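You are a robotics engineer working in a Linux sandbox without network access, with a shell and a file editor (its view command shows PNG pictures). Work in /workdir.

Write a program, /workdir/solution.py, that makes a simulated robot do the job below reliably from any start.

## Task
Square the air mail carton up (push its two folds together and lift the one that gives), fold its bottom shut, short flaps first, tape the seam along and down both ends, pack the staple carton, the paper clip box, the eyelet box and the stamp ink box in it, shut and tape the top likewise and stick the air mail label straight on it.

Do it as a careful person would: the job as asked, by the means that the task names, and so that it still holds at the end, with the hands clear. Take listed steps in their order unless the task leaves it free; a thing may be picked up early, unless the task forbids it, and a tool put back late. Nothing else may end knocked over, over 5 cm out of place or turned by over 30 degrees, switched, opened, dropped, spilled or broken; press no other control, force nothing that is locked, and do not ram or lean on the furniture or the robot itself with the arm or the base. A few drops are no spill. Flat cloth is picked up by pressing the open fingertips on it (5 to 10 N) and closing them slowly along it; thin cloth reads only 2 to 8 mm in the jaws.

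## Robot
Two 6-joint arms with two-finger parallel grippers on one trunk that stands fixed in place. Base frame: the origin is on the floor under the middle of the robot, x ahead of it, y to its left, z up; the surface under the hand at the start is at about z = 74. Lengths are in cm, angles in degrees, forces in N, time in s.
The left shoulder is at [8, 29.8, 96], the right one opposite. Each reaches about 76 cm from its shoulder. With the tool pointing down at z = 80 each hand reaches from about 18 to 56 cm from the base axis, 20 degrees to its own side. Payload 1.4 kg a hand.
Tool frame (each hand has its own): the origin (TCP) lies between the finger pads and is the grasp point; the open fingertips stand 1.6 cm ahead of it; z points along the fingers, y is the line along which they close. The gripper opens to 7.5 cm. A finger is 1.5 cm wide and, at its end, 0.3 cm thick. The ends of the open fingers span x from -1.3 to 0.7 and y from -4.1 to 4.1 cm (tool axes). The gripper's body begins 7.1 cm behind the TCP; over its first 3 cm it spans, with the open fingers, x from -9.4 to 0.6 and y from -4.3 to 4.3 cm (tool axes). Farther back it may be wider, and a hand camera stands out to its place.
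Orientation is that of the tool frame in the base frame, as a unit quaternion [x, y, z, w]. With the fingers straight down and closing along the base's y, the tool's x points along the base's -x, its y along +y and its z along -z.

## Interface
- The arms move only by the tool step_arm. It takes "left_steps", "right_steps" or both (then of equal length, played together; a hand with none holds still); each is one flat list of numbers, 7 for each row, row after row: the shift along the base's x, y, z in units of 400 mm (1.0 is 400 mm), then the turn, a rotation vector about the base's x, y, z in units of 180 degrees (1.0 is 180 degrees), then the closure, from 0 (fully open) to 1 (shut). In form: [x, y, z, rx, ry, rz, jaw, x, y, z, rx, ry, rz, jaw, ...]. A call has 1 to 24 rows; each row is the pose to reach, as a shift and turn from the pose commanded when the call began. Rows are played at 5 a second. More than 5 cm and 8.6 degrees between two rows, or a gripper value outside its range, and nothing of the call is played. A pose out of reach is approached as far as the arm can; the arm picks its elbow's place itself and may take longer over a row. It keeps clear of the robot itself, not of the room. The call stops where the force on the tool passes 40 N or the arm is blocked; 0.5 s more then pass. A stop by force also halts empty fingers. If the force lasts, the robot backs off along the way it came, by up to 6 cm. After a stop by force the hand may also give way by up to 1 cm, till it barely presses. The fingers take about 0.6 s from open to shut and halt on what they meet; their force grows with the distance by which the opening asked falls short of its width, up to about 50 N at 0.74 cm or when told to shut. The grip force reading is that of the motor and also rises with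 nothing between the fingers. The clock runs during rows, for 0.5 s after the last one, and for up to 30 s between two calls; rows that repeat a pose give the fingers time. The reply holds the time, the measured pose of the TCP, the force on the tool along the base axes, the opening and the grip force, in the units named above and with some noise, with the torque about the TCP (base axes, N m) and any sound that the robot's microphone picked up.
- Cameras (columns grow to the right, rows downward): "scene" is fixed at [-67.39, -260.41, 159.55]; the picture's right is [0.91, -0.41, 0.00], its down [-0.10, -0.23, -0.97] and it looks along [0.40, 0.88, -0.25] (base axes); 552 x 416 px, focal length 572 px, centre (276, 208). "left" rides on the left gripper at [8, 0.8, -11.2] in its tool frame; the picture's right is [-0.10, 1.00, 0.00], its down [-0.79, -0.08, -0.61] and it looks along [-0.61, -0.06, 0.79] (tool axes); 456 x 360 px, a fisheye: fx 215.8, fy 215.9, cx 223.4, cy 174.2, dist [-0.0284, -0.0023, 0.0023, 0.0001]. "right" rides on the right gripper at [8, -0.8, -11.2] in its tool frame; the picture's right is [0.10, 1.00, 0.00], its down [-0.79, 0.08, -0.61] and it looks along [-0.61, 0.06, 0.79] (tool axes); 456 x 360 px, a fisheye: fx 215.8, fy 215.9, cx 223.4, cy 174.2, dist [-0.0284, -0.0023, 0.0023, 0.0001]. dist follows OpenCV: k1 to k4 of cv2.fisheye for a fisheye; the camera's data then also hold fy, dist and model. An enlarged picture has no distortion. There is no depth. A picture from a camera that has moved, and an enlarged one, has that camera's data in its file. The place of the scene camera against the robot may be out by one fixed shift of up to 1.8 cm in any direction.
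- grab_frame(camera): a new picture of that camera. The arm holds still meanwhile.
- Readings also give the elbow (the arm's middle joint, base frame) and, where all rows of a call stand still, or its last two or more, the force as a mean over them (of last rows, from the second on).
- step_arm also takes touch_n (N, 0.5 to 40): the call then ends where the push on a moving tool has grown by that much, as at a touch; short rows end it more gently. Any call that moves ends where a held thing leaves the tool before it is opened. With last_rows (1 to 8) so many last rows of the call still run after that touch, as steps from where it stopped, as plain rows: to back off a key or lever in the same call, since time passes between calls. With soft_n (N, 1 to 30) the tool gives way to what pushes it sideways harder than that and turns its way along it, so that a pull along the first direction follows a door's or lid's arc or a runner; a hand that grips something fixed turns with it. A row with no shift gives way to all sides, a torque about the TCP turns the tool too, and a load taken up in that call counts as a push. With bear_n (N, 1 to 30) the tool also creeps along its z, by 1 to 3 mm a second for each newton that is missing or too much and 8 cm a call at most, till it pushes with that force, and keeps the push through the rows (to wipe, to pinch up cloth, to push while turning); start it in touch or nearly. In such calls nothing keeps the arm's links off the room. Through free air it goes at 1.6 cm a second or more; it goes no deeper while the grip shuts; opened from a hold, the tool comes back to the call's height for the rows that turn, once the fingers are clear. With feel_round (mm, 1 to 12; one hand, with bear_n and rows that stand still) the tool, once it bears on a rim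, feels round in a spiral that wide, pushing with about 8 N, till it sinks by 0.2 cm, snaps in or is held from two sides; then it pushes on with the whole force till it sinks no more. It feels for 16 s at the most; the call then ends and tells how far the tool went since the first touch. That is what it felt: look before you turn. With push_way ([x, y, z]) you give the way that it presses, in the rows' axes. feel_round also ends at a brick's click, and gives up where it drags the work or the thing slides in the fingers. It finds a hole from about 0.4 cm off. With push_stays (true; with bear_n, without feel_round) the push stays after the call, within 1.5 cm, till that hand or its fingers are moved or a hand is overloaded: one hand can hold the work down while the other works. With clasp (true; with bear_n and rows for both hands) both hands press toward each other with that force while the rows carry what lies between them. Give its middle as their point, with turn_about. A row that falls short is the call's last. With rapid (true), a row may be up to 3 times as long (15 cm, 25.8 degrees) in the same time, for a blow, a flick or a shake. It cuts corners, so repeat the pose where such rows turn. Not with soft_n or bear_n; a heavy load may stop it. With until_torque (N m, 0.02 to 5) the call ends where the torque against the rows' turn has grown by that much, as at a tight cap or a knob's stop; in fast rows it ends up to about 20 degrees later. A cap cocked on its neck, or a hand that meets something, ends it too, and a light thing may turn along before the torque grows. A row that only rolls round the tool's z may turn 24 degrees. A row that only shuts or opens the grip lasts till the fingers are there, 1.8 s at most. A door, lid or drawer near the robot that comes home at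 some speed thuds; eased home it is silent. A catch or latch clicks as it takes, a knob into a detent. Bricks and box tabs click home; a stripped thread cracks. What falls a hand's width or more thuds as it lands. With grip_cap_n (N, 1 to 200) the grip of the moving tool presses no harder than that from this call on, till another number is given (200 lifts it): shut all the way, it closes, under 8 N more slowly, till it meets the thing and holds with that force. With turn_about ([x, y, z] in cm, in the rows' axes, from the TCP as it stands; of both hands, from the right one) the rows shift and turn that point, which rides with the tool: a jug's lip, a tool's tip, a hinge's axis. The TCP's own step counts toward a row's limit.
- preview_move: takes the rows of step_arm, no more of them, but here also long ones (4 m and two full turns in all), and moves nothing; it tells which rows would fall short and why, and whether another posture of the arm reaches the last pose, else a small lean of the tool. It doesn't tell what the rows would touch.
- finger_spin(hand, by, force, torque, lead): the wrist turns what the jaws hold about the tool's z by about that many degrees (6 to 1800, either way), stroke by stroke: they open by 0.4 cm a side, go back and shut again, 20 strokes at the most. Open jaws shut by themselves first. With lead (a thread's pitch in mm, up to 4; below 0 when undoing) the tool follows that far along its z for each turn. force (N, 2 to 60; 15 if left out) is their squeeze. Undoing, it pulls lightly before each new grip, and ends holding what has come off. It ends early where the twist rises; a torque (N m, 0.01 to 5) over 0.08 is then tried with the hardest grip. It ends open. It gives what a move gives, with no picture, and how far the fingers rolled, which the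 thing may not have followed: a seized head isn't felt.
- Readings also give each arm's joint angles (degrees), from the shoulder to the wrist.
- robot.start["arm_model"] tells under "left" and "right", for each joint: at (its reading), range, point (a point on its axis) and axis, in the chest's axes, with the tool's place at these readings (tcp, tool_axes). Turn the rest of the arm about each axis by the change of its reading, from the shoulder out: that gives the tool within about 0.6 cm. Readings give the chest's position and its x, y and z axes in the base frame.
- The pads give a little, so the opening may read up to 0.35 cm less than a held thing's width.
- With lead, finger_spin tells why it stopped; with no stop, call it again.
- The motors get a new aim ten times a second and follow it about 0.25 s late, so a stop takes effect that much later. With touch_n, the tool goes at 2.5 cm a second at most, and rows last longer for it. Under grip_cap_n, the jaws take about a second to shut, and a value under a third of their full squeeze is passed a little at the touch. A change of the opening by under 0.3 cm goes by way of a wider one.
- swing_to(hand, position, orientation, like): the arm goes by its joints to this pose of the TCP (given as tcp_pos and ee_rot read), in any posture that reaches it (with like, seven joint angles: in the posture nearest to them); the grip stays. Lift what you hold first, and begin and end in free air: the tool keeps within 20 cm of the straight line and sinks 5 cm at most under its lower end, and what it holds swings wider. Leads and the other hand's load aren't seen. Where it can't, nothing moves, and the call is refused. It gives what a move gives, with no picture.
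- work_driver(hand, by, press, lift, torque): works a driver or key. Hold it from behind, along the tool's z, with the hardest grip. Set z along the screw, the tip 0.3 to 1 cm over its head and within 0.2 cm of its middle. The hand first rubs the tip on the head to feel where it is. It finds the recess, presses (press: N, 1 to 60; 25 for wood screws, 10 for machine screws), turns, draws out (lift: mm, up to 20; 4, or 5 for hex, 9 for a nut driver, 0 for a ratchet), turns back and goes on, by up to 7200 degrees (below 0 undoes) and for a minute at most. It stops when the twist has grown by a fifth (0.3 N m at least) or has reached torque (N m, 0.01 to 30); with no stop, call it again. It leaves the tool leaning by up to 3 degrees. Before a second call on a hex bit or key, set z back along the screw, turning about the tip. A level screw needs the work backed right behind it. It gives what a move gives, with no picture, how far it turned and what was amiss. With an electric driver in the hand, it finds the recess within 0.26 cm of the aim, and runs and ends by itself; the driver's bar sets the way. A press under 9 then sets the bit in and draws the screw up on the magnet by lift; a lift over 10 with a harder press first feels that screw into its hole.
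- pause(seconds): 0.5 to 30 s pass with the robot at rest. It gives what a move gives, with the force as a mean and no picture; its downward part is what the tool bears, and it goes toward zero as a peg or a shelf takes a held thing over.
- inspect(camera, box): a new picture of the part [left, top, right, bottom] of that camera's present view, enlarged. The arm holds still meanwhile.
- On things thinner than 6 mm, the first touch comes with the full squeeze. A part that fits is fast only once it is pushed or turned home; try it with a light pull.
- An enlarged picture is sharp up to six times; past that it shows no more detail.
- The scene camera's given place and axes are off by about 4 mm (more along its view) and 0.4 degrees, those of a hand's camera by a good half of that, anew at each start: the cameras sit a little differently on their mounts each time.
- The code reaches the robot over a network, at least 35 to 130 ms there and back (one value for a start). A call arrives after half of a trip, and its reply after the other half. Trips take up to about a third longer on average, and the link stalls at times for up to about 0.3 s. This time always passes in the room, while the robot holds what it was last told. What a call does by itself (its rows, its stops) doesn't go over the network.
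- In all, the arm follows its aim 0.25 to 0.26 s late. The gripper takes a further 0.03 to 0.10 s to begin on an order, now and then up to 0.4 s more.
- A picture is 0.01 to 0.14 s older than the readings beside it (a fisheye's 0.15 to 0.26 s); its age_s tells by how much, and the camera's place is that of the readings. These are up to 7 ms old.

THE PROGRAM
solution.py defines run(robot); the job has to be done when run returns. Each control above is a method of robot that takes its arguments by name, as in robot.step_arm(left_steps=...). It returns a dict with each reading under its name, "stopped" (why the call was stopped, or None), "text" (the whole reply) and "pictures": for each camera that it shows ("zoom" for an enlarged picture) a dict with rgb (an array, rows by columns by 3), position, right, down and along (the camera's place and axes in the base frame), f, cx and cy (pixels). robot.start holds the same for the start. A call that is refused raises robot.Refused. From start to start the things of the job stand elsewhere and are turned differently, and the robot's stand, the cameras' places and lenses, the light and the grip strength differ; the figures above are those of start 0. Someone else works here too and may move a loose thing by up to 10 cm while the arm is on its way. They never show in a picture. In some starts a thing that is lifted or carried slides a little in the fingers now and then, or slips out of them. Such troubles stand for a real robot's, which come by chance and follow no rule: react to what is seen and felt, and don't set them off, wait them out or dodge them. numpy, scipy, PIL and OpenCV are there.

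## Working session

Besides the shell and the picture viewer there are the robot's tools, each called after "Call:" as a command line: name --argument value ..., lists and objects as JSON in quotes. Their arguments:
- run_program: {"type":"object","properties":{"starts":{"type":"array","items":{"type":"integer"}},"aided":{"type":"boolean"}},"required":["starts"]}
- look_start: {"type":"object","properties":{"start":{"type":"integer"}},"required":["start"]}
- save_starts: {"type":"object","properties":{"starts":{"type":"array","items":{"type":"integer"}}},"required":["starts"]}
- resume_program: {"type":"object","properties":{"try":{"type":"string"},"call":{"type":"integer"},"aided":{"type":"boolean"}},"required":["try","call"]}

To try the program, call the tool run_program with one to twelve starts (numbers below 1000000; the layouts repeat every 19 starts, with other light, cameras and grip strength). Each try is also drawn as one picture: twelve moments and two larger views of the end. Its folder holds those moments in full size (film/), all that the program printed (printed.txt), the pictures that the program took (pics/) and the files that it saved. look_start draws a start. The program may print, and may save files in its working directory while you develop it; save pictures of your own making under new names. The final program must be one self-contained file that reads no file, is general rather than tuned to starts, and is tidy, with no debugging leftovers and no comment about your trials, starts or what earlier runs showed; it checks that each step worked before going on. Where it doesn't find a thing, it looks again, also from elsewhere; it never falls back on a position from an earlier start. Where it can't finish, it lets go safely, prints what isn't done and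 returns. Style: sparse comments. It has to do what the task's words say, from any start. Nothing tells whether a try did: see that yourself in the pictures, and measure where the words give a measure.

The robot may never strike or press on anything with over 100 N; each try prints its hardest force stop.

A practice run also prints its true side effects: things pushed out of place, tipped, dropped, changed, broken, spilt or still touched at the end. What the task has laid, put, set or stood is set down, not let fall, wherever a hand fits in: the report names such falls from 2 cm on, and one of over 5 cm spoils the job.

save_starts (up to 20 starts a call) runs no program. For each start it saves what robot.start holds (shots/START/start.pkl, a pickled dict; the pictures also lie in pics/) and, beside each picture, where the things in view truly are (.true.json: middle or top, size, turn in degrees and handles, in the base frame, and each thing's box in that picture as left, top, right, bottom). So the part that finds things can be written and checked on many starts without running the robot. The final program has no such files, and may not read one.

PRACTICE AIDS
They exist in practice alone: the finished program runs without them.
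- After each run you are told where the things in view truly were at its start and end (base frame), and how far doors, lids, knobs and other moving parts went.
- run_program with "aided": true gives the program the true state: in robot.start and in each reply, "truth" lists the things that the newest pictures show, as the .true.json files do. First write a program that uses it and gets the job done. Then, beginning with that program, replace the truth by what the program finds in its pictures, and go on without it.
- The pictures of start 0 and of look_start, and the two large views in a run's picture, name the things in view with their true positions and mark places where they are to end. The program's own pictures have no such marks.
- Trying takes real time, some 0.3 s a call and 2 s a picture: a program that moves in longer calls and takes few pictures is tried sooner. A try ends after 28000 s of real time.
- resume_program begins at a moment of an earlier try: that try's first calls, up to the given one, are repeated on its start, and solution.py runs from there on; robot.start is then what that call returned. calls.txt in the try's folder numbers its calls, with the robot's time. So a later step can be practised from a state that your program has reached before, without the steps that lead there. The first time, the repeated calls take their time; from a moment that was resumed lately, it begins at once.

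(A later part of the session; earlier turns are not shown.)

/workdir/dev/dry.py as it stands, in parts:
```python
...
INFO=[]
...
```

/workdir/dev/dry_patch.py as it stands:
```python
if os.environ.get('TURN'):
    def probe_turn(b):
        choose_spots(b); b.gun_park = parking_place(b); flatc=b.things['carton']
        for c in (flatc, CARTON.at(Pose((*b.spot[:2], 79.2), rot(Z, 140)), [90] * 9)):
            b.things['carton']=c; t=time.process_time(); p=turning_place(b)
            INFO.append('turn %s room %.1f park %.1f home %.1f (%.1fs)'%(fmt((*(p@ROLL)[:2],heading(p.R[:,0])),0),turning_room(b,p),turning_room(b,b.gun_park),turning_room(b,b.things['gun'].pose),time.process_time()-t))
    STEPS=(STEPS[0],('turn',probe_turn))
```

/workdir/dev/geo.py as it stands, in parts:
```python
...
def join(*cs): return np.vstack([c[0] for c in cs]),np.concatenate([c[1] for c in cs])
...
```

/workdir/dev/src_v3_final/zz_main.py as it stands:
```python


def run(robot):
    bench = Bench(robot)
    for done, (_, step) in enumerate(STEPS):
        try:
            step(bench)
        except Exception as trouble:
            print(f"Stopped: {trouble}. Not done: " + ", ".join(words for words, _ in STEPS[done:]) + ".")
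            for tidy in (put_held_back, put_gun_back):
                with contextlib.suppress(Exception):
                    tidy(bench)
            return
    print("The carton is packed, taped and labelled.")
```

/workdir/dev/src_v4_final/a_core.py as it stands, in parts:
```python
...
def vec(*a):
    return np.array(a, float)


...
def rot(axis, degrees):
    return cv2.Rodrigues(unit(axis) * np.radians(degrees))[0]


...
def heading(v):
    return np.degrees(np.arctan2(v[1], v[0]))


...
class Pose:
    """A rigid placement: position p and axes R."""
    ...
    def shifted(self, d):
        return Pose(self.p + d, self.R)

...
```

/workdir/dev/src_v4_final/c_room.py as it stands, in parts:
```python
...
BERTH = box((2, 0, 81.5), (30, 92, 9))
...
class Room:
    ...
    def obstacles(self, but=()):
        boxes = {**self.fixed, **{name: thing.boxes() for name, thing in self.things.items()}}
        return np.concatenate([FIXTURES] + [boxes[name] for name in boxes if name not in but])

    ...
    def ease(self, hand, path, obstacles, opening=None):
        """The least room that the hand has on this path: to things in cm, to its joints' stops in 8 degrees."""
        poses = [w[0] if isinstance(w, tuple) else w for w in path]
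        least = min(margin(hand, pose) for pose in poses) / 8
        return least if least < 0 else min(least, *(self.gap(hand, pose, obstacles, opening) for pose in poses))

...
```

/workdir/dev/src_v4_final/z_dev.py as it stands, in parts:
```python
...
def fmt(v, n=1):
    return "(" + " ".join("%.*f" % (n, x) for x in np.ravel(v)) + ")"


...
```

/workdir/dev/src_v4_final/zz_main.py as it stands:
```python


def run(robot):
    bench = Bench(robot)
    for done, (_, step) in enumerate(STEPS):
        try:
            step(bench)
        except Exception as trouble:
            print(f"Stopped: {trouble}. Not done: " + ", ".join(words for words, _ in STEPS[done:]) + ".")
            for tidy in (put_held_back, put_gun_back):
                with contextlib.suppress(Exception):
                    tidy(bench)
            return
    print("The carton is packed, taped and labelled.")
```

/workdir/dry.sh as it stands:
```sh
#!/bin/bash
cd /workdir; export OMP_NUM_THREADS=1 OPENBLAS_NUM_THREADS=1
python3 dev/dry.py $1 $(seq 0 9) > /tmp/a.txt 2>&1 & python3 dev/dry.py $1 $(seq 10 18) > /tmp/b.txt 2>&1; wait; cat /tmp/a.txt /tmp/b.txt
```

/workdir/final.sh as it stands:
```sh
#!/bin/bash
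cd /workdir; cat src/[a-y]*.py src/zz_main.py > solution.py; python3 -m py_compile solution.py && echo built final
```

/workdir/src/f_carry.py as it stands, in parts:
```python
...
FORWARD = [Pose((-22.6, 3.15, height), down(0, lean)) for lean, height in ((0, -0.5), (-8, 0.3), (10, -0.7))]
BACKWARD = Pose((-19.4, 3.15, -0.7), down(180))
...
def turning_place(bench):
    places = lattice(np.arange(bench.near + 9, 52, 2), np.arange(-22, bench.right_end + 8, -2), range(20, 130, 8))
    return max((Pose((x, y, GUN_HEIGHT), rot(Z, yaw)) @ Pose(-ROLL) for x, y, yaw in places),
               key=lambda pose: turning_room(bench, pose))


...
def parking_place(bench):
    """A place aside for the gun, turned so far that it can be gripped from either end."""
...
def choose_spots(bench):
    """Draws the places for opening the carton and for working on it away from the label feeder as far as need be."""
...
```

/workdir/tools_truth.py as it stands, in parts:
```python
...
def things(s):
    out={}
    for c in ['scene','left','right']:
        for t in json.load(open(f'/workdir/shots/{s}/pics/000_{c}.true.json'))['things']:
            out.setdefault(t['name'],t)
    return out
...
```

```bash
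cd /workdir; cat >> dev/dry_patch.py <<'EOF'
if os.environ.get('BERTHS'):
    def probe_berth(b):
        choose_spots(b); park = b.gun_park = parking_place(b); home = b.things['gun'].pose; place = turning_place(b)
        obs = b.room.obstacles(("gun", "carton", "table")); obs2 = np.array([*obs, BERTH])
        def es(pose, o): return ' '.join('%4.1f' % b.room.ease('right', [(pose @ g).shifted(z * Z) for z in (0, 10)], o, 5.5) for g in FORWARD + [BACKWARD])
        for name, p in (('home', home), ('park', park), ('place', place), ('odd', Pose((38.3, -30.9, 76.9), rot(Z, 42)).shifted(vec(2.3, -2.3, 0)))):
            INFO.append('\n   %-5s %s | %s | %s' % (name, fmt((*(p @ FORWARD[0]).p[:2], heading(p.R[:, 0])), 0), es(p, obs), es(p, obs2)))
        INFO.append('near %d' % b.near)
    STEPS=(STEPS[0],('berth',probe_berth))
EOF
BERTHS=1 ./dry.sh 1 2>&1 | cut -c1-150
```

```text
0 spot 42 2 flat 42 -2 park (36 -40) 43 t=0 n=0 pics=0 cpu=6 
   home  (42 -38 0) |  3.5  1.9  5.3 -6.0 |  3.5  1.9  5.3 -6.0 
   park  (29 -50 43) |  4.7  4.3  4.6  3.0 |  4.7  4.3  4.6  3.0 
   place (27 -49 36) |  4.8  4.4  5.1  2.4 |  4.8  4.4  5.1  2.4 
   odd   (22 -46 42) |  1.9  2.5  1.1 -0.8 |  0.9  1.5  0.1 -1.8 near 20 
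1 spot 42 2 flat 42 0 park (34 -52) 25 t=0 n=0 pics=0 cpu=4 
   home  (22 -30 10) | -0.7  0.7 -2.6 -6.5 | -0.7  0.7 -2.6 -6.5 
   park  (24 -60 25) |  4.3  3.9  4.5  2.9 |  4.3  3.9  4.5  2.9 
   place (29 -36 68) |  2.1  2.3  2.2  2.0 |  2.1  2.3  2.2  2.0 
   odd   (22 -46 42) |  1.9  2.5  1.1 -0.8 |  0.9  1.5  0.1 -1.8 near 18 
2 spot 42 2 flat 42 -2 park (31 -52) 25 t=0 n=0 pics=0 cpu=3 
   home  (45 -28 11) |  3.1  1.3  3.8 -6.7 |  3.1  1.3  3.8 -6.7 
   park  (21 -60 25) |  4.5  4.2  4.1  3.5 |  4.5  4.2  4.1  3.5 
   place (30 -38 60) |  5.0  4.5  4.6  2.3 |  5.0  4.5  4.6  2.3 
   odd   (22 -46 42) |  1.9  2.5  1.1 -0.8 |  0.9  1.5  0.1 -1.8 near 25 
3 spot 42 2 flat 42 -2 park (37 -40) 49 t=0 n=0 pics=0 cpu=4 
   home  (37 -40 9) |  4.3  3.0  5.7 -4.2 |  4.3  3.0  5.7 -4.2 
   park  (31 -51 49) |  4.6  4.3  4.0  3.6 |  4.6  4.3  4.0  3.6 
   place (31 -46 44) |  4.7  4.2  5.1  2.1 |  4.7  4.2  5.1  2.1 
   odd   (22 -46 42) |  1.9  2.5  1.1 -0.8 |  0.9  1.5  0.1 -1.8 near 25 
4 spot 42 4 flat 41 3 park (34 -38) 67 t=0 n=0 pics=0 cpu=4 
   home  (32 -25 10) |  4.8  3.5  4.0 -7.7 |  4.8  3.5  2.8 -7.7 
   park  (32 -50 67) |  2.6  3.1  1.9  4.6 |  2.6  3.1  1.9  4.6 
   place (29 -38 60) |  4.7  4.5  4.3  2.4 |  4.7  4.5  4.3  2.4 
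   odd   (22 -46 42) |  1.9  2.5  1.1 -0.8 |  0.9  1.5  0.1 -1.8 near 20 
5 spot 42 2 flat 39 -1 park (36 -38) 43 t=0 n=0 pics=0 cpu=7 
   home  (28 -27 26) |  4.0  3.9  1.6 -5.2 |  2.7  3.9  0.4 -5.2 
   park  (29 -48 43) |  4.8  4.4  5.0  2.7 |  4.8  4.4  5.0  2.7 
   place (29 -38 60) |  4.7  4.5  4.3  2.4 |  4.7  4.5  4.3  2.4 
   odd   (22 -46 42) |  1.9  2.5  1.1 -0.8 |  0.9  1.5  0.1 -1.8 near 16 
6 spot 36 2 flat 36 -2 park (35 -40) 43 t=0 n=0 pics=0 cpu=6 
   home  (26 -35 15) |  2.2  4.0 -0.4 -4.1 |  0.8  3.3 -1.5 -4.1 
   park  (28 -50 43) |  4.8  4.4  4.4  3.2 |  4.8  4.4  4.4  3.2 
   place (25 -52 28) |  4.8  4.3  5.1  2.2 |  4.8  4.3  4.5  2.2 
   odd   (22 -46 42) |  1.9  2.5  1.1 -0.8 |  0.9  1.5  0.1 -1.8 near 15 
7 spot 42 2 flat 42 -2 park (35 -40) 43 t=0 n=0 pics=0 cpu=7 
   home  (26 -31 11) |  2.1  4.0 -0.4 -5.7 |  0.7  3.2 -1.5 -5.7 
   park  (28 -50 43) |  4.8  4.4  4.4  3.2 |  4.8  4.4  4.4  3.2 
   place (25 -52 28) |  4.8  4.3  5.1  2.2 |  4.8  4.3  4.5  2.2 
   odd   (22 -46 42) |  1.9  2.5  1.1 -0.8 |  0.9  1.5  0.1 -1.8 near 15 
8 spot 42 2 flat 42 -2 park (36 -40) 43 t=0 n=0 pics=0 cpu=9 
   home  (33 -31 -2) |  4.7  3.4  5.1 -7.7 |  4.7  3.4  4.0 -7.7 
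   park  (29 -50 43) |  4.7  4.3  4.6  3.0 |  4.7  4.3  4.6  3.0 
   place (29 -34 68) |  4.3  4.5  4.0  2.4 |  4.3  4.5  4.0  2.4 
   odd   (22 -46 42) |  1.9  2.5  1.1 -0.8 |  0.9  1.5  0.1 -1.8 near 20 
9 spot 43 2 flat 43 -2 park (36 -40) 43 t=0 n=0 pics=0 cpu=4 
   home  (44 -43 0) |  3.0  1.3  4.9 -5.3 |  3.0  1.3  4.9 -5.3 
   park  (29 -50 43) |  4.7  4.3  4.6  3.0 |  4.7  4.3  4.6  3.0 
   place (36 -48 44) |  4.2  3.6  4.6  1.9 |  4.2  3.6  4.6  1.9 
   odd   (22 -46 42) |  1.9  2.5  1.1 -0.8 |  0.9  1.5  0.1 -1.8 near 30 
10 spot 43 2 flat 43 -2 park (36 -40) 49 t=0 n=0 pics=0 cpu=3 
   home  (42 -30 10) |  3.7  2.1  5.5 -6.4 |  3.7  2.1  5.5 -6.4 
   park  (30 -51 49) |  4.5  4.4  3.9  3.7 |  4.5  4.4  3.9  3.7 
   place (36 -43 52) |  4.5  3.9  4.9  2.0 |  4.5  3.9  4.9  2.0 
   odd   (22 -46 42) |  1.9  2.5  1.1 -0.8 |  0.9  1.5  0.1 -1.8 near 30 
11 spot 42 2 flat 42 -2 park (31 -40) 43 t=0 n=0 pics=0 cpu=4 
   home  (22 -40 10) |  1.4  3.3 -0.5 -2.1 |  0.4  2.3 -1.5 -2.1 
   park  (24 -50 43) |  3.0  2.4  3.8  3.4 |  3.0  2.4  2.7  2.0 
   place (31 -42 44) |  1.5  1.6  1.7  1.3 |  1.5  1.6  1.7  1.3 
   odd   (22 -46 42) |  1.9  2.5  1.1 -0.8 |  0.9  1.5  0.1 -1.8 near 17 
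12 spot 42 2 flat 42 -1 park (34 -40) 49 t=0 n=0 pics=0 cpu=4 
   home  (32 -30 10) |  4.8  3.6  4.0 -6.5 |  4.8  3.6  2.8 -6.5 
   park  (28 -51 49) |  4.3  4.6  3.6  4.0 |  4.3  4.6  3.6  4.0 
   place (30 -41 52) |  4.9  4.4  4.8  2.2 |  4.9  4.4  4.8  2.2 
   odd   (22 -46 42) |  1.9  2.5  1.1 -0.8 |  0.9  1.5  0.1 -1.8 near 20 
13 spot 42 2 flat 42 -2 park (37 -40) 49 t=0 n=0 pics=0 cpu=8 
   home  (26 -42 -1) |  1.9  3.9 -0.5 -3.8 |  0.6  3.0 -1.5 -3.8 
   park  (31 -51 49) |  4.6  4.3  4.0  3.6 |  4.6  4.3  4.0  3.6 
   place (30 -38 60) |  5.0  4.5  4.6  2.3 |  5.0  4.5  4.6  2.3 
   odd   (22 -46 42) |  1.9  2.5  1.1 -0.8 |  0.9  1.5  0.1 -1.8 near 17 
14 spot 42 2 flat 42 -2 park (37 -40) 49 t=0 n=0 pics=0 cpu=5 
   home  (39 -28 3) |  4.2  2.7  5.8 -7.6 |  4.2  2.7  5.8 -7.6 
   park  (31 -51 49) |  4.6  4.3  4.0  3.6 |  4.6  4.3  4.0  3.6 
   place (30 -38 60) |  5.0  4.5  4.6  2.3 |  5.0  4.5  4.6  2.3 
   odd   (22 -46 42) |  1.9  2.5  1.1 -0.8 |  0.9  1.5  0.1 -1.8 near 25 
15 spot 42 2 flat 42 -2 park (28 -40) 55 t=0 n=0 pics=0 cpu=4 
   home  (38 -31 0) |  4.3  2.9  5.2 -7.4 |  4.3  2.9  5.2 -7.4 
   park  (23 -51 55) |  2.7  2.6  1.9  3.9 |  2.4  2.6  1.9  2.5 
   place (24 -47 52) |  3.4  3.5  2.8  1.7 |  2.4  2.9  1.8  0.4 
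   odd   (22 -46 42) |  1.9  2.5  1.1 -0.8 |  0.9  1.5  0.1 -1.8 near 16 
16 spot 42 2 flat 42 -2 park (37 -40) 49 t=0 n=0 pics=0 cpu=5 
   home  (35 -30 5) |  4.5  3.2  5.8 -7.0 |  4.5  3.2  5.8 -7.0 
   park  (31 -51 49) |  4.6  4.3  4.0  3.6 |  4.6  4.3  4.0  3.6 
   place (31 -46 44) |  4.7  4.2  5.1  2.1 |  4.7  4.2  5.1  2.1 
   odd   (22 -46 42) |  1.9  2.5  1.1 -0.8 |  0.9  1.5  0.1 -1.8 near 25 
17 spot 42 2 flat 42 -2 park (36 -40) 49 t=0 n=0 pics=0 cpu=4 
   home  (31 -33 3) |  4.9  3.7  2.6 -6.4 |  3.8  3.7  1.4 -6.4 
   park  (30 -51 49) |  4.5  4.4  3.9  3.7 |  4.5  4.4  3.9  3.7 
   place (28 -46 44) |  4.9  4.4  5.1  2.6 |  4.9  4.4  5.1  2.6 
   odd   (22 -46 42) |  1.9  2.5  1.1 -0.8 |  0.9  1.5  0.1 -1.8 near 20 
18 spot 42 2 flat 42 -2 park (37 -40) 49 t=0 n=0 pics=0 cpu=4 
   home  (40 -39 -5) |  0.9  0.3  1.3 -6.5 |  0.9  0.3  1.3 -6.5 
   park  (31 -51 49) |  2.9  2.8  3.4  3.6 |  2.9  2.8  3.4  3.6 
   place (31 -46 44) |  4.7  4.2  5.1  2.1 |  4.7  4.2  5.1  2.1 
   odd   (22 -46 42) |  1.9  2.5  1.1 -0.8 |  0.9  1.5  0.1 -1.8 near 25 
```

```bash
cd /workdir; ./final.sh; python3 /tmp/unused.py; awk 'length>130' solution.py | wc -l; wc -l solution.py; grep -nE "truth|open\(|pickle|START|log\(|snap\(" solution.py | head; grep -n "#" solution.py | cut -c1-160; cp solution.py dev/final_v5.py; rm -rf dev/src_v5; cp -r src dev/src_v5; diff dev/final_v4.py dev/final_v5.py | head -330
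```

```text
built final
unused run 2234
2246 lines; longest 130 0
0
2245 solution.py
664:    r, g, b = np.moveaxis(np.log(cv2.GaussianBlur(rgb.astype(np.float32), (0, 0), 0.8) + 6), 2, 0)
1964:        red, _, blue = np.log(view.read(view.rgb, view.pixels(points)[None])[0].T + 0.025)
101:# ---------------------------------------------------------------- arm model
302:                # An arm that merely sags under its load may be taken for blocked at a call's end.
345:# ---------------------------------------------------------------- the things, as sets of boxes
476:# ---------------------------------------------------------------- keeping clear of things
652:# ---------------------------------------------------------------- fitting things to pictures
939:# ---------------------------------------------------------------- keeping track of the things
1063:# ---------------------------------------------------------------- carrying the tape gun and the boxes
1072:# In the carton: the box's place along and across the seam and its tilt; the hand's lean and its place along the box.
1443:# ---------------------------------------------------------------- squaring and turning the carton
1685:# ---------------------------------------------------------------- folding the flaps
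1823:# ---------------------------------------------------------------- taping
1829:# The roller's place along the seam and over the lid, the gun's tilt, and its push along the seam and upward.
1986:# ---------------------------------------------------------------- packing
2065:# ---------------------------------------------------------------- labelling
2144:        # Jaws that stay apart or a hand that is weighed down have the feeder's bar as well.
2214:# ---------------------------------------------------------------- the job
348c348
< ROLL, LEANING = vec(-10.65, 5.95, 0), rot(Y, 28)
---
> ROLL, LEANING, OVER = vec(-10.65, 5.95, 0), rot(Y, 28), Pose((0, 6.3, 0.1), rot(Y, -4) @ rot(X, 180))
391a392,397
> def overturned_boxes(_):
>     """The gun with its plate up, in axes that have the handle where it is on the gun the right way up."""
>     plate = [box((-12.7, 4.1, -2.9), (10.8, 6.4, 0.6)), box((-5.3, 2.1, -2.9), (10.3, 4.5, 0.6), rot(Z, -43))]
>     return [np.column_stack([OVER.R @ part[:, :3], OVER @ part[:, 3]]) for part in gun_boxes(_) + plate]
> 
> 
395c401,402
<     It counts as seen where the share "sure" of each colour's outline is found. Its sides are the ways in which it may lie."""
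---
>     It counts as seen where the share "sure" of each colour's outline is found. Its sides are the ways in which it may lie.
>     A search turns it about its middle. A box whose colour is left blank only hides what lies behind it."""
397c404
<     def __init__(self, build, colours, sure=1.0, shape=(), probes=(), sides=()):
---
>     def __init__(self, build, colours, sure=1.0, shape=(), probes=(), sides=(), middle=(0, 0, 0)):
399c406
<         self.pose, self.shape = Pose(), np.array(shape, float)
---
>         self.pose, self.shape, self.middle = Pose(), np.array(shape, float), vec(*middle)
438a446,449
> def overturned(gun):
>     return gun.build is overturned_boxes
> 
> 
447c458
< GUN = Thing(gun_boxes, ["card"] * 10 + ["blue"], 0.25, probes=[
---
> GUN = Thing(gun_boxes, ["card"] * 10 + ["blue"], 0.25, middle=ROLL, probes=[
450a462,464
> OVERTURNED = Thing(overturned_boxes, [*GUN.colours, "", "", ""], 0.42, middle=OVER @ ROLL, probes=[
>     (OVER @ [ROLL - 2.4 * Z + 4.6 * flat(a) for a in range(30, 151, 30)], ["orange"]),
>     (OVER @ [ROLL + (0, 2.9, -2.4), *lattice((-28, -26, -24, -21, -19), (3.15,), (0,))], ["blue"])])
729c743
<         which, edge = np.nonzero((seen_from[:, None] * EDGES > 1).sum(axis=2) == 1)
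---
>         which, edge = np.nonzero(((seen_from[:, None] * EDGES > 1).sum(axis=2) == 1) & (colours != "")[:, None])
818,819c832,833
<         self.shares = [min(close[mine].sum() / (mine.sum() + 2)
<                            for mine in (owners == i) & (colours == np.unique(t.colours)[:, None])) for i, t in enumerate(things)]
---
>         self.shares = [min(close[mine].sum() / (mine.sum() + 2) for mine in
>                            (owners == i) & (colours == np.setdiff1d(t.colours, [""])[:, None])) for i, t in enumerate(things)]
843c857
<     spots = thing.pose.p + [(x, y, 0) for x in marks for y in marks if np.hypot(x, y) <= radius]
---
>     spots = thing.pose @ thing.middle + [(x, y, 0) for x in marks for y in marks if np.hypot(x, y) <= radius]
847a862
>     probes = [(points - thing.middle, colours) for points, colours in probes]
854c869
<         fits.append(Fit([thing.at(Pose(spots[i], turns[k]))], [spread], views, doubt=doubt))
---
>         fits.append(Fit([thing.at(Pose(spots[i], turns[k]) @ Pose(-thing.middle))], [spread], views, doubt=doubt))
1013a1029,1030
>         if name == "gun":
>             states = [side.at(states[0].pose) for side in (GUN, OVERTURNED)]
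1030c1047
<         if not before.pose.near(self.things[name].pose, 2.5, 8):
---
>         if not before.pose.near(self.things[name].pose, 2.5, 8) or overturned(before) != overturned(self.things[name]):
1053c1070
< HANDY = vec(40, 32, TABLE)
---
> HILT, NOSE, HANDY = vec(-24.8, 3.15, -0.6), vec(1.2, 0, -2.9), vec(40, 32, TABLE)
1112a1130,1135
> def gun_body(gun):
>     """The gun's balls, and its weight with the place of its middle."""
>     side = OVER if overturned(gun) else Pose()
>     return placed(side, GUN_BALLS), (GUN_WEIGHT, side @ GUN_MIDDLE)
> 
> 
1126c1149
<         if take_up(bench, "right", "gun", chosen, GUN_BALLS, (GUN_WEIGHT, GUN_MIDDLE), 11, HANDLE):
---
>         if take_up(bench, "right", "gun", chosen, *gun_body(bench.things["gun"]), 11, HANDLE):
1137a1161,1224
> def reared(pose, share):
>     return pose.turned(pose.R[:, 1], 55 * share, pose @ NOSE)
> 
> 
> def turning_ways(pose):
>     """The hand's ways with the handle's end: up till the gun, reared on its nose, lies along the fingers; round; down."""
>     rise = [Pose(reared(pose, share) @ HILT, pose.R @ down(0, 35 * share)) for share in np.linspace(0, 1, 6)]
>     rolls = np.linspace(0, -180, 5) * np.sign(joints("right", rise[-1])[0][5])
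>     return (rise, [rise[-1].shifted(5 * Z) @ Pose(R=rot(Z, roll)) for roll in rolls],
>             [at.shifted(0.8 * Z) @ Pose(R=rot(Z, 180)) for at in rise[::-1]])
> 
> 
> def turning_room(bench, pose):
>     obstacles = bench.room.obstacles(("gun", "table"))
>     balls = placed(pose, np.vstack([GUN_BALLS, placed(OVER, GUN_BALLS)]))
>     if (room := min(clear_of(balls, obstacles) - 1, *balls[:, :2].min(axis=0) - (bench.near, bench.right_end))) < 0:
>         return room
>     rise, roll, sink = turning_ways(pose)
>     return min(room, bench.room.ease("right", [rise[0], *roll[::2], sink[-1]], obstacles, 5.5))
> 
> 
> def turning_place(bench):
>     places = lattice(np.arange(bench.near + 9, 52, 2), np.arange(-22, bench.right_end + 8, -2), range(20, 130, 8))
>     return max((Pose((x, y, GUN_HEIGHT), rot(Z, yaw)) @ Pose(-ROLL) for x, y, yaw in places),
>                key=lambda pose: turning_room(bench, pose))
> 
> 
> def turn_gun_over(bench):
>     """Rears the gun up in a loose grip, rolls it round in a firm one and lowers it on its other side."""
>     arms = bench.arms
> 
>     def squeeze(force):
>         arms.grip("right", 0, grip_cap_n=force)
>         return holds(bench, "right", HANDLE)
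> 
>     if not bench.hover("gun", lambda: {"right": turning_ways(bench.things["gun"].pose)[0][0].shifted(10 * Z)}, 5.5):
>         return
>     pose = bench.things["gun"].pose
>     rise, roll, sink = turning_ways(pose)
>     if not arms.go("right", rise[0], speed=8, hold=1) and squeeze(10):
>         if not arms.go("right", rise, speed=8, hold=1) and squeeze(200):
>             arms.load["right"] = (GUN_WEIGHT * Z, rise[-1].inv() @ reared(pose, 1) @ OVER @ GUN_MIDDLE)
>             arms.go("right", roll + sink[:1], speed=5, spin=30, hold=1)
>             if squeeze(10):
>                 arms.load["right"] = (np.zeros(3), TIP)
>                 arms.go("right", sink, speed=8, hold=1)
>     let_go(bench, "right", 5.5)
>     arms.shift("right", -10 * arms.want["right"].R[:, 2])
>     bench.seek("gun")
> 
> 
> def right_gun(bench):
>     """Turns the gun back if it lies overturned, where there is room for that."""
>     for _ in range(6):
>         if not overturned(bench.things["gun"]):
>             return
>         pose, place = bench.things["gun"].pose, turning_place(bench)
>         if pose.near(place, 2.5, 10) or turning_room(bench, pose) > 1.5:
>             turn_gun_over(bench)
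>         elif grip := take_gun(bench, FORWARD + [BACKWARD], [place]):
>             lay_gun(bench, place, grip)
>     raise Failed("the tape gun could not be turned the right way up")
> 
> 
1141a1229
>         right_gun(bench)
1145c1233,1234
<             return
---
>             if not overturned(bench.things["gun"]):
>                 return
1151a1241
>         right_gun(bench)
1860c1950,1951
<         lay_gun(bench, bench.gun_park, grip or BACKWARD)
---
>         if not lay_gun(bench, bench.gun_park, grip or BACKWARD):
>             move_gun(bench, bench.gun_park)
```

Call:
run_program --starts '[225,236,237,238,239,240,241,242,243,244,245,246]'

```text
start 225: the program ran to its end; ended at 917 s after 497 calls; force stops 0; side effects: none; picture: runs/072_start225/film.png
truly, at the start (base frame, cm): air mail carton middle [38.9, 4.5, 74.2], turned -80.0 degrees; staple carton middle [62.9, 28.4, 75.5], turned 180.0 degrees; air mail carton inside top [34.5, 3.7, 81.3], turned -80.0 degrees; paper clip box middle [49.2, 22.0, 75.2], turned 11.0 degrees; eyelet box middle [55.6, 40.8, 75.4], turned -86.0 degrees; stamp ink box middle [67.7, 17.1, 75.7], turned 90.0 degrees; air mail label middle [68.0, -34.3, 81.5], turned -63.0 degrees; air mail carton back bottom flap middle [33.0, -10.8, 75.1], turned to 0.0 degrees (shut 90.0, open 0.0); air mail carton front bottom flap middle [30.4, 2.9, 74.2], turned to 0.0 degrees (shut 90.0, open 0.0); air mail carton left bottom flap middle [30.2, 6.5, 74.8], turned to 0.0 degrees (shut 90.0, open 0.0); air mail carton right bottom flap middle [34.0, -14.2, 74.4], turned to -0.0 degrees (shut 90.0, open 0.0); air mail carton back wall middle [41.5, -9.3, 75.1], turned to 178.0 degrees (shut 90.0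, open 0.0); air mail carton left wall middle [38.3, 8.0, 74.8], turned to 2.0 degrees (shut 90.0, open 0.0); air mail carton right wall middle [42.1, -12.7, 74.4], turned to 2.0 degrees (shut 90.0, open 0.0); air mail carton back top flap middle [50.0, -7.7, 75.1], turned to 0.0 degrees (shut 90.0, open 0.0); air mail carton front top flap middle [47.4, 6.1, 74.2], turned to 0.0 degrees (shut 90.0, open 0.0)
truly, at the end (base frame, cm): air mail carton middle [49.9, 0.6, 79.2], turned -102.0 degrees; air mail label middle [45.7, 0.8, 84.5], turned -12.0 degrees; blue tape gun middle [43.5, -27.6, 76.9], turned 5.0 degrees; air mail carton left top flap middle [44.5, 8.7, 83.8], turned to 91.9 degrees (shut 90.0, open 0.0); air mail carton left wall middle [45.1, 12.2, 79.2], turned to 87.3 degrees (shut 90.0, open 0.0); air mail carton right wall middle [40.5, -8.6, 79.2], turned to 87.3 degrees (shut 90.0, open 0.0); air mail carton right top flap middle [41.2, -5.1, 83.9], turned to 90.0 degrees (shut 90.0, open 0.0); air mail carton back top flap middle [39.2, 2.3, 84.3], turned to 89.9 degrees (shut 90.0, open 0.0); air mail carton back wall middle [35.7, 3.0, 79.2], turned to 92.7 degrees (shut 90.0, open 0.0); air mail carton front top flap middle [46.4, 1.3, 84.3], turned to 90.3 degrees (shut 90.0, open 0.0); air mail carton right bottom flap middle [41.2, -5.1, 74.5], turned to 89.7 degrees (shut 90.0, open 0.0); air mail carton back bottom flap middle [39.2, 2.3, 74.2], turned to 90.0 degrees (shut 90.0, open 0.0)
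truly, parts that move: air mail carton back bottom flap turns from 90 (shut) to 0 (open) degrees: 0 at the start, 0 to 90.4 on the way, 90 at the end; air mail carton front bottom flap turns from 90 (shut) to 0 (open) degrees: 0 at the start, 0 to 90.4 on the way, 90 at the end; air mail carton left bottom flap turns from 90 (shut) to 0 (open) degrees: 0 at the start, 0 to 151.2 on the way, 89.7 at the end; air mail carton right bottom flap turns from 90 (shut) to 0 (open) degrees: -0 at the start, -0 to 150.4 on the way, 89.7 at the end; air mail carton back wall turns from 90 (shut) to 0 (open) degrees: 178 at the start, 45 to 178 on the way, 92.7 at the end; air mail carton left wall turns from 90 (shut) to 0 (open) degrees: 2 at the start, 2 to 135 on the way, 87.3 at the end; air mail carton right wall turns from 90 (shut) to 0 (open) degrees: 2 at the start, 2 to 135 on the way, 87.3 at the end; air mail carton back top flap turns from 90 (shut) to 0 (open) degrees: 0 at the start, -10.3 to 90.4 on the way, 89.9 at the end
The carton is packed, taped and labelled.

start 236: the program ran to its end; ended at 868 s after 446 calls; force stops 0; side effects: none; picture: runs/072_start236/film.png
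truly, at the start (base frame, cm): staple carton middle [42.9, 44.7, 75.5], turned -176.0 degrees; air mail carton inside top [39.4, 16.3, 81.3], turned -72.0 degrees; paper clip box middle [58.4, 34.5, 75.2], turned 3.0 degrees; eyelet box middle [62.9, 20.1, 75.4], turned 20.0 degrees; stamp ink box middle [28.3, 36.3, 75.7], turned 120.0 degrees; air mail label middle [65.6, -40.5, 81.5], turned -56.0 degrees; air mail carton back bottom flap middle [39.9, 1.7, 75.1], turned to 0.0 degrees (shut 90.0, open 0.0); air mail carton left bottom flap middle [34.7, 18.4, 74.8], turned to 0.0 degrees (shut 90.0, open 0.0); air mail carton right bottom flap middle [41.4, -1.5, 74.4], turned to -0.0 degrees (shut 90.0, open 0.0); air mail carton left wall middle [42.5, 21.0, 74.8], turned to 2.0 degrees (shut 90.0, open 0.0); air mail carton front bottom flap middle [35.4, 14.9, 74.2], turned to 0.0 degrees (shut 90.0, open 0.0); air mail carton back wall middle [48.1, 4.4, 75.1], turned to 178.0 degrees (shut 90.0, open 0.0); air mail carton right wall middle [49.2, 1.0, 74.4], turned to 2.0 degrees (shut 90.0, open 0.0); air mail carton left top flap middle [50.3, 23.6, 74.8], turned to 0.0 degrees (shut 90.0, open 0.0); blue tape gun middle [42.1, -29.4, 76.9], turned -1.0 degrees; air mail carton back top flap middle [56.3, 7.1, 75.1], turned to 0.0 degrees (shut 90.0, open 0.0)
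truly, at the end (base frame, cm): air mail carton middle [49.9, 0.4, 79.2], turned -102.0 degrees; air mail label middle [45.4, 0.4, 84.5], turned -13.0 degrees; blue tape gun middle [42.1, -29.6, 76.9], turned -1.0 degrees; air mail carton left top flap middle [44.5, 8.5, 83.9], turned to 90.2 degrees (shut 90.0, open 0.0); air mail carton left wall middle [45.1, 12.1, 79.2], turned to 87.2 degrees (shut 90.0, open 0.0); air mail carton right wall middle [40.5, -8.8, 79.2], turned to 87.2 degrees (shut 90.0, open 0.0); air mail carton right top flap middle [41.1, -5.3, 83.9], turned to 90.2 degrees (shut 90.0, open 0.0); air mail carton back top flap middle [39.2, 2.1, 84.3], turned to 89.9 degrees (shut 90.0, open 0.0); air mail carton back wall middle [35.7, 2.9, 79.2], turned to 92.8 degrees (shut 90.0, open 0.0); air mail carton front top flap middle [46.4, 1.2, 84.3], turned to 90.3 degrees (shut 90.0, open 0.0); label feeder middle [67.7, -39.1, 77.7], turned -56.0 degrees
truly, parts that move: air mail carton back bottom flap turns from 90 (shut) to 0 (open) degrees: 0 at the start, 0 to 90.4 on the way, 90 at the end; air mail carton left bottom flap turns from 90 (shut) to 0 (open) degrees: 0 at the start, 0 to 151.1 on the way, 89.7 at the end; air mail carton right bottom flap turns from 90 (shut) to 0 (open) degrees: -0 at the start, -0 to 149.5 on the way, 89.7 at the end; air mail carton left wall turns from 90 (shut) to 0 (open) degrees: 2 at the start, 2 to 135 on the way, 87.2 at the end; air mail carton front bottom flap turns from 90 (shut) to 0 (open) degrees: 0 at the start, 0 to 90.4 on the way, 90 at the end; air mail carton back wall turns from 90 (shut) to 0 (open) degrees: 178 at the start, 45 to 178 on the way, 92.8 at the end; air mail carton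 right wall turns from 90 (shut) to 0 (open) degrees: 2 at the start, 2 to 135 on the way, 87.2 at the end; air mail carton left top flap turns from 90 (shut) to 0 (open) degrees: 0 at the start, -0.9 to 150 on the way, 90.2 at the end
The carton is packed, taped and labelled.

start 237: the program ran to its end; ended at 907 s after 497 calls; force stops 0; side effects: none; picture: runs/072_start237/film.png
truly, at the start (base frame, cm): air mail carton middle [47.9, 2.1, 74.2], turned -77.0 degrees; staple carton middle [45.9, 19.0, 75.5], turned 29.0 degrees; air mail carton inside top [43.5, 1.1, 81.3], turned -77.0 degrees; paper clip box middle [61.3, 25.3, 75.2], turned -172.0 degrees; eyelet box middle [73.9, 23.0, 75.4], turned 3.0 degrees; stamp ink box middle [49.0, 47.8, 75.7], turned 71.0 degrees; air mail label middle [76.5, -45.4, 81.5], turned -125.0 degrees; air mail carton back bottom flap middle [42.8, -13.5, 75.1], turned to 0.0 degrees (shut 90.0, open 0.0); air mail carton front bottom flap middle [39.5, 0.1, 74.2], turned to 0.0 degrees (shut 90.0, open 0.0); air mail carton right bottom flap middle [43.9, -16.8, 74.4], turned to -0.0 degrees (shut 90.0, open 0.0); air mail carton left bottom flap middle [39.0, 3.6, 74.8], turned to 0.0 degrees (shut 90.0, open 0.0); air mail carton back wall middle [51.1, -11.5, 75.1], turned to 178.0 degrees (shut 90.0, open 0.0); air mail carton right wall middle [52.0, -14.9, 74.4], turned to 2.0 degrees (shut 90.0, open 0.0); air mail carton left wall middle [47.1, 5.5, 74.8], turned to 2.0 degrees (shut 90.0, open 0.0); air mail carton back top flap middle [59.5, -9.5, 75.1], turned to 0.0 degrees (shut 90.0, open 0.0); air mail carton right top flap middle [60.0, -13.0, 74.4], turned to -0.0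 degrees (shut 90.0, open 0.0)
truly, at the end (base frame, cm): air mail carton middle [51.1, 0.6, 79.2], turned -103.0 degrees; air mail label middle [46.5, 0.7, 84.5], turned -13.0 degrees; blue tape gun middle [52.2, -40.4, 76.9], turned 0.0 degrees; air mail carton left top flap middle [45.7, 8.7, 83.8], turned to 91.9 degrees (shut 90.0, open 0.0); air mail carton left wall middle [46.3, 12.3, 79.2], turned to 87.3 degrees (shut 90.0, open 0.0); air mail carton right wall middle [41.7, -8.6, 79.2], turned to 87.3 degrees (shut 90.0, open 0.0); air mail carton right top flap middle [42.3, -5.1, 83.9], turned to 90.2 degrees (shut 90.0, open 0.0); air mail carton back top flap middle [40.4, 2.3, 84.3], turned to 90.0 degrees (shut 90.0, open 0.0); air mail carton back wall middle [36.9, 3.1, 79.2], turned to 92.7 degrees (shut 90.0, open 0.0); air mail carton front top flap middle [47.6, 1.4, 84.3], turned to 90.3 degrees (shut 90.0, open 0.0)
truly, parts that move: air mail carton back bottom flap turns from 90 (shut) to 0 (open) degrees: 0 at the start, 0 to 90.4 on the way, 90 at the end; air mail carton front bottom flap turns from 90 (shut) to 0 (open) degrees: 0 at the start, 0 to 90.4 on the way, 90 at the end; air mail carton right bottom flap turns from 90 (shut) to 0 (open) degrees: -0 at the start, -0 to 150 on the way, 89.7 at the end; air mail carton left bottom flap turns from 90 (shut) to 0 (open) degrees: 0 at the start, 0 to 153.2 on the way, 89.7 at the end; air mail carton back wall turns from 90 (shut) to 0 (open) degrees: 178 at the start, 45 to 178 on the way, 92.7 at the end; air mail carton right wall turns from 90 (shut) to 0 (open) degrees: 2 at the start, 2 to 135 on the way, 87.3 at the end; air mail carton left wall turns from 90 (shut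) to 0 (open) degrees: 2 at the start, 2 to 135 on the way, 87.3 at the end; air mail carton back top flap turns from 90 (shut) to 0 (open) degrees: 0 at the start, -10.8 to 90.4 on the way, 90 at the end
The carton is packed, taped and labelled.

start 238: the program ran to its end; ended at 877 s after 471 calls; force stops 0; side effects: none; picture: runs/072_start238/film.png
truly, at the start (base frame, cm): staple carton middle [39.1, 47.4, 75.5], turned 79.0 degrees; air mail carton inside top [44.2, 8.7, 81.3], turned -88.0 degrees; paper clip box middle [68.4, 43.1, 75.2], turned 77.0 degrees; eyelet box middle [53.2, 24.2, 75.4], turned 16.0 degrees; stamp ink box middle [54.7, 52.5, 75.7], turned -79.0 degrees; air mail label middle [63.5, -40.0, 81.5], turned -90.0 degrees; air mail carton back bottom flap middle [40.6, -5.4, 75.1], turned to 0.0 degrees (shut 90.0, open 0.0); air mail carton right bottom flap middle [41.1, -8.9, 74.4], turned to -0.0 degrees (shut 90.0, open 0.0); air mail carton front bottom flap middle [40.1, 8.6, 74.2], turned to 0.0 degrees (shut 90.0, open 0.0); air mail carton left bottom flap middle [40.3, 12.1, 74.8], turned to 0.0 degrees (shut 90.0, open 0.0); air mail carton back wall middle [49.2, -5.1, 75.1], turned to 178.0 degrees (shut 90.0, open 0.0); air mail carton right wall middle [49.3, -8.6, 74.4], turned to 2.0 degrees (shut 90.0, open 0.0); air mail carton left wall middle [48.6, 12.4, 74.8], turned to 2.0 degrees (shut 90.0, open 0.0); air mail carton back top flap middle [57.8, -4.8, 75.1], turned to 0.0 degrees (shut 90.0, open 0.0); air mail carton left top flap middle [56.8, 12.7, 74.8], turned to 0.0 degrees (shut 90.0, open 0.0); blue tape gun middle [49.9, -26.6, 76.9], turned 10.0 degrees
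truly, at the end (base frame, cm): air mail carton middle [51.2, 0.5, 79.2], turned -103.0 degrees; air mail label middle [46.8, 1.0, 84.5], turned -14.0 degrees; blue tape gun middle [50.2, -26.6, 76.9], turned 10.0 degrees; air mail carton left top flap middle [45.8, 8.6, 83.9], turned to 90.4 degrees (shut 90.0, open 0.0); air mail carton left wall middle [46.5, 12.2, 79.2], turned to 87.3 degrees (shut 90.0, open 0.0); air mail carton right wall middle [41.7, -8.7, 79.2], turned to 87.3 degrees (shut 90.0, open 0.0); air mail carton right top flap middle [42.4, -5.2, 83.9], turned to 90.0 degrees (shut 90.0, open 0.0); air mail carton back top flap middle [40.5, 2.2, 84.3], turned to 90.0 degrees (shut 90.0, open 0.0); air mail carton back wall middle [37.0, 3.0, 79.2], turned to 92.7 degrees (shut 90.0, open 0.0); air mail carton front top flap middle [47.7, 1.2, 84.3], turned to 90.3 degrees (shut 90.0, open 0.0); label feeder middle [66.1, -40.0, 77.7], turned -90.0 degrees; air mail carton back bottom flap middle [40.5, 2.2, 74.2], turned to 90.0 degrees (shut 90.0, open 0.0)
truly, parts that move: air mail carton back bottom flap turns from 90 (shut) to 0 (open) degrees: 0 at the start, 0 to 90.4 on the way, 90 at the end; air mail carton right bottom flap turns from 90 (shut) to 0 (open) degrees: -0 at the start, -0 to 151.3 on the way, 89.7 at the end; air mail carton front bottom flap turns from 90 (shut) to 0 (open) degrees: 0 at the start, 0 to 90.4 on the way, 90 at the end; air mail carton left bottom flap turns from 90 (shut) to 0 (open) degrees: 0 at the start, 0 to 151.4 on the way, 89.7 at the end; air mail carton back wall turns from 90 (shut) to 0 (open) degrees: 178 at the start, 45 to 178 on the way, 92.7 at the end; air mail carton right wall turns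 from 90 (shut) to 0 (open) degrees: 2 at the start, 2 to 135 on the way, 87.3 at the end; air mail carton left wall turns from 90 (shut) to 0 (open) degrees: 2 at the start, 2 to 135 on the way, 87.3 at the end; air mail carton back top flap turns from 90 (shut) to 0 (open) degrees: 0 at the start, -10.6 to 90.4 on the way, 90 at the end
The carton is packed, taped and labelled.

start 239: the program ran to its end; ended at 951 s after 512 calls; force stops 0; side effects: none; picture: runs/072_start239/film.png
truly, at the start (base frame, cm): air mail carton middle [30.0, 2.0, 74.2], turned -90.0 degrees; staple carton middle [47.4, 2.3, 75.5], turned -126.0 degrees; air mail carton inside top [25.5, 2.0, 81.3], turned -90.0 degrees; paper clip box middle [47.0, 25.0, 75.2], turned -135.0 degrees; eyelet box middle [40.4, 40.7, 75.4], turned -15.0 degrees; stamp ink box middle [51.2, 14.0, 75.7], turned 94.0 degrees; air mail label middle [43.5, -50.0, 81.5], turned -90.0 degrees; air mail carton back wall middle [30.0, -12.0, 75.1], turned to 178.0 degrees (shut 90.0, open 0.0); air mail carton back top flap middle [38.6, -12.0, 75.1], turned to 0.0 degrees (shut 90.0, open 0.0); air mail carton back bottom flap middle [21.4, -12.0, 75.1], turned to 0.0 degrees (shut 90.0, open 0.0); air mail carton front top flap middle [38.6, 2.0, 74.2], turned to 0.0 degrees (shut 90.0, open 0.0); air mail carton left wall middle [30.0, 5.5, 74.8], turned to 2.0 degrees (shut 90.0, open 0.0); air mail carton left top flap middle [38.2, 5.5, 74.8], turned to 0.0 degrees (shut 90.0, open 0.0); air mail carton front bottom flap middle [21.4, 2.0, 74.2], turned to 0.0 degrees (shut 90.0, open 0.0); air mail carton left bottom flap middle [21.8, 5.5, 74.8], turned to 0.0 degrees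 (shut 90.0, open 0.0); blue tape gun middle [29.9, -36.6, 76.9], turned 10.0 degrees
truly, at the end (base frame, cm): air mail carton middle [50.1, 1.0, 79.2], turned -102.0 degrees; air mail label middle [46.0, 1.3, 84.5], turned -14.0 degrees; blue tape gun middle [29.7, -36.6, 76.9], turned 9.0 degrees; label feeder middle [46.1, -50.0, 77.7], turned -90.0 degrees; air mail carton left top flap middle [44.6, 9.1, 83.7], turned to 93.4 degrees (shut 90.0, open 0.0); air mail carton left wall middle [45.2, 12.7, 79.2], turned to 87.8 degrees (shut 90.0, open 0.0); air mail carton right wall middle [40.8, -8.3, 79.2], turned to 87.8 degrees (shut 90.0, open 0.0); air mail carton right top flap middle [41.5, -4.7, 83.9], turned to 90.3 degrees (shut 90.0, open 0.0); air mail carton back top flap middle [39.4, 2.7, 84.3], turned to 90.0 degrees (shut 90.0, open 0.0); air mail carton back wall middle [35.9, 3.4, 79.2], turned to 92.2 degrees (shut 90.0, open 0.0); air mail carton front top flap middle [46.6, 1.7, 84.3], turned to 90.4 degrees (shut 90.0, open 0.0)
truly, parts that move: air mail carton back wall turns from 90 (shut) to 0 (open) degrees: 178 at the start, 45 to 178 on the way, 92.2 at the end; air mail carton back top flap turns from 90 (shut) to 0 (open) degrees: 0 at the start, -11.3 to 90.4 on the way, 90 at the end; air mail carton back bottom flap turns from 90 (shut) to 0 (open) degrees: 0 at the start, 0 to 90.4 on the way, 90 at the end; air mail carton front top flap turns from 90 (shut) to 0 (open) degrees: 0 at the start, -16 to 90.5 on the way, 90.4 at the end; air mail carton left wall turns from 90 (shut) to 0 (open) degrees: 2 at the start, 2 to 135 on the way, 87.8 at the end; air mail carton left top flap turns from 90 (shut) to 0 (open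) degrees: 0 at the start, 0 to 154.8 on the way, 93.4 at the end; air mail carton front bottom flap turns from 90 (shut) to 0 (open) degrees: 0 at the start, 0 to 90.4 on the way, 90 at the end; air mail carton left bottom flap turns from 90 (shut) to 0 (open) degrees: 0 at the start, 0 to 150.9 on the way, 89.7 at the end
The carton is packed, taped and labelled.

start 240: the program ran to its end; ended at 884 s after 480 calls; force stops 0; side effects: none; picture: runs/072_start240/film.png
truly, at the start (base frame, cm): staple carton middle [25.3, 45.2, 75.5], turned 171.0 degrees; air mail carton inside top [35.5, 12.0, 81.3], turned -90.0 degrees; paper clip box middle [31.0, 32.6, 75.2], turned -9.0 degrees; eyelet box middle [39.8, 26.4, 75.4], turned 95.0 degrees; stamp ink box middle [58.0, 14.7, 75.7], turned -166.0 degrees; air mail label middle [53.5, -40.0, 81.5], turned -90.0 degrees; air mail carton back bottom flap middle [31.4, -2.0, 75.1], turned to 0.0 degrees (shut 90.0, open 0.0); air mail carton right bottom flap middle [31.8, -5.5, 74.4], turned to -0.0 degrees (shut 90.0, open 0.0); air mail carton back wall middle [40.0, -2.0, 75.1], turned to 178.0 degrees (shut 90.0, open 0.0); air mail carton right wall middle [40.0, -5.5, 74.4], turned to 2.0 degrees (shut 90.0, open 0.0); air mail carton front bottom flap middle [31.4, 12.0, 74.2], turned to 0.0 degrees (shut 90.0, open 0.0); air mail carton left bottom flap middle [31.8, 15.5, 74.8], turned to 0.0 degrees (shut 90.0, open 0.0); air mail carton left wall middle [40.0, 15.5, 74.8], turned to 2.0 degrees (shut 90.0, open 0.0); air mail carton back top flap middle [48.6, -2.0, 75.1], turned to 0.0 degrees (shut 90.0, open 0.0); air mail carton left top flap middle [48.2, 15.5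, 74.8], turned to 0.0 degrees (shut 90.0, open 0.0); blue tape gun middle [39.9, -26.6, 76.9], turned 10.0 degrees
truly, at the end (base frame, cm): air mail carton middle [50.2, 0.5, 79.2], turned -103.0 degrees; air mail label middle [45.8, 1.2, 84.5], turned -16.0 degrees; blue tape gun middle [39.8, -26.5, 76.9], turned 10.0 degrees; air mail carton left top flap middle [44.8, 8.7, 83.8], turned to 91.1 degrees (shut 90.0, open 0.0); air mail carton left wall middle [45.5, 12.2, 79.2], turned to 87.4 degrees (shut 90.0, open 0.0); label feeder middle [56.1, -40.0, 77.7], turned -90.0 degrees; air mail carton right wall middle [40.8, -8.7, 79.2], turned to 87.4 degrees (shut 90.0, open 0.0); air mail carton right top flap middle [41.5, -5.2, 83.8], turned to 91.2 degrees (shut 90.0, open 0.0); air mail carton back top flap middle [39.6, 2.2, 84.3], turned to 90.0 degrees (shut 90.0, open 0.0); air mail carton back wall middle [36.1, 3.0, 79.2], turned to 92.6 degrees (shut 90.0, open 0.0); air mail carton front top flap middle [46.7, 1.3, 84.3], turned to 90.3 degrees (shut 90.0, open 0.0); air mail carton back bottom flap middle [39.6, 2.2, 74.2], turned to 90.0 degrees (shut 90.0, open 0.0)
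truly, parts that move: air mail carton back bottom flap turns from 90 (shut) to 0 (open) degrees: 0 at the start, 0 to 90.4 on the way, 90 at the end; air mail carton right bottom flap turns from 90 (shut) to 0 (open) degrees: -0 at the start, -0 to 154.2 on the way, 89.7 at the end; air mail carton back wall turns from 90 (shut) to 0 (open) degrees: 178 at the start, 45 to 178 on the way, 92.6 at the end; air mail carton right wall turns from 90 (shut) to 0 (open) degrees: 2 at the start, 2 to 135 on the way, 87.4 at the end; air mail carton front bottom flap turns from 90 (shut) to 0 (open) degrees: 0 at the start, 0 to 90.4 on the way, 90 at the end; air mail carton left bottom flap turns from 90 (shut) to 0 (open) degrees: 0 at the start, 0 to 150.7 on the way, 89.7 at the end; air mail carton left wall turns from 90 (shut) to 0 (open) degrees: 2 at the start, 2 to 135 on the way, 87.4 at the end; air mail carton back top flap turns from 90 (shut) to 0 (open) degrees: 0 at the start, -10.6 to 90.4 on the way, 90 at the end
The carton is packed, taped and labelled.

start 241: the program ran to its end; ended at 882 s after 473 calls; force stops 0; side effects: none; picture: runs/072_start241/film.png
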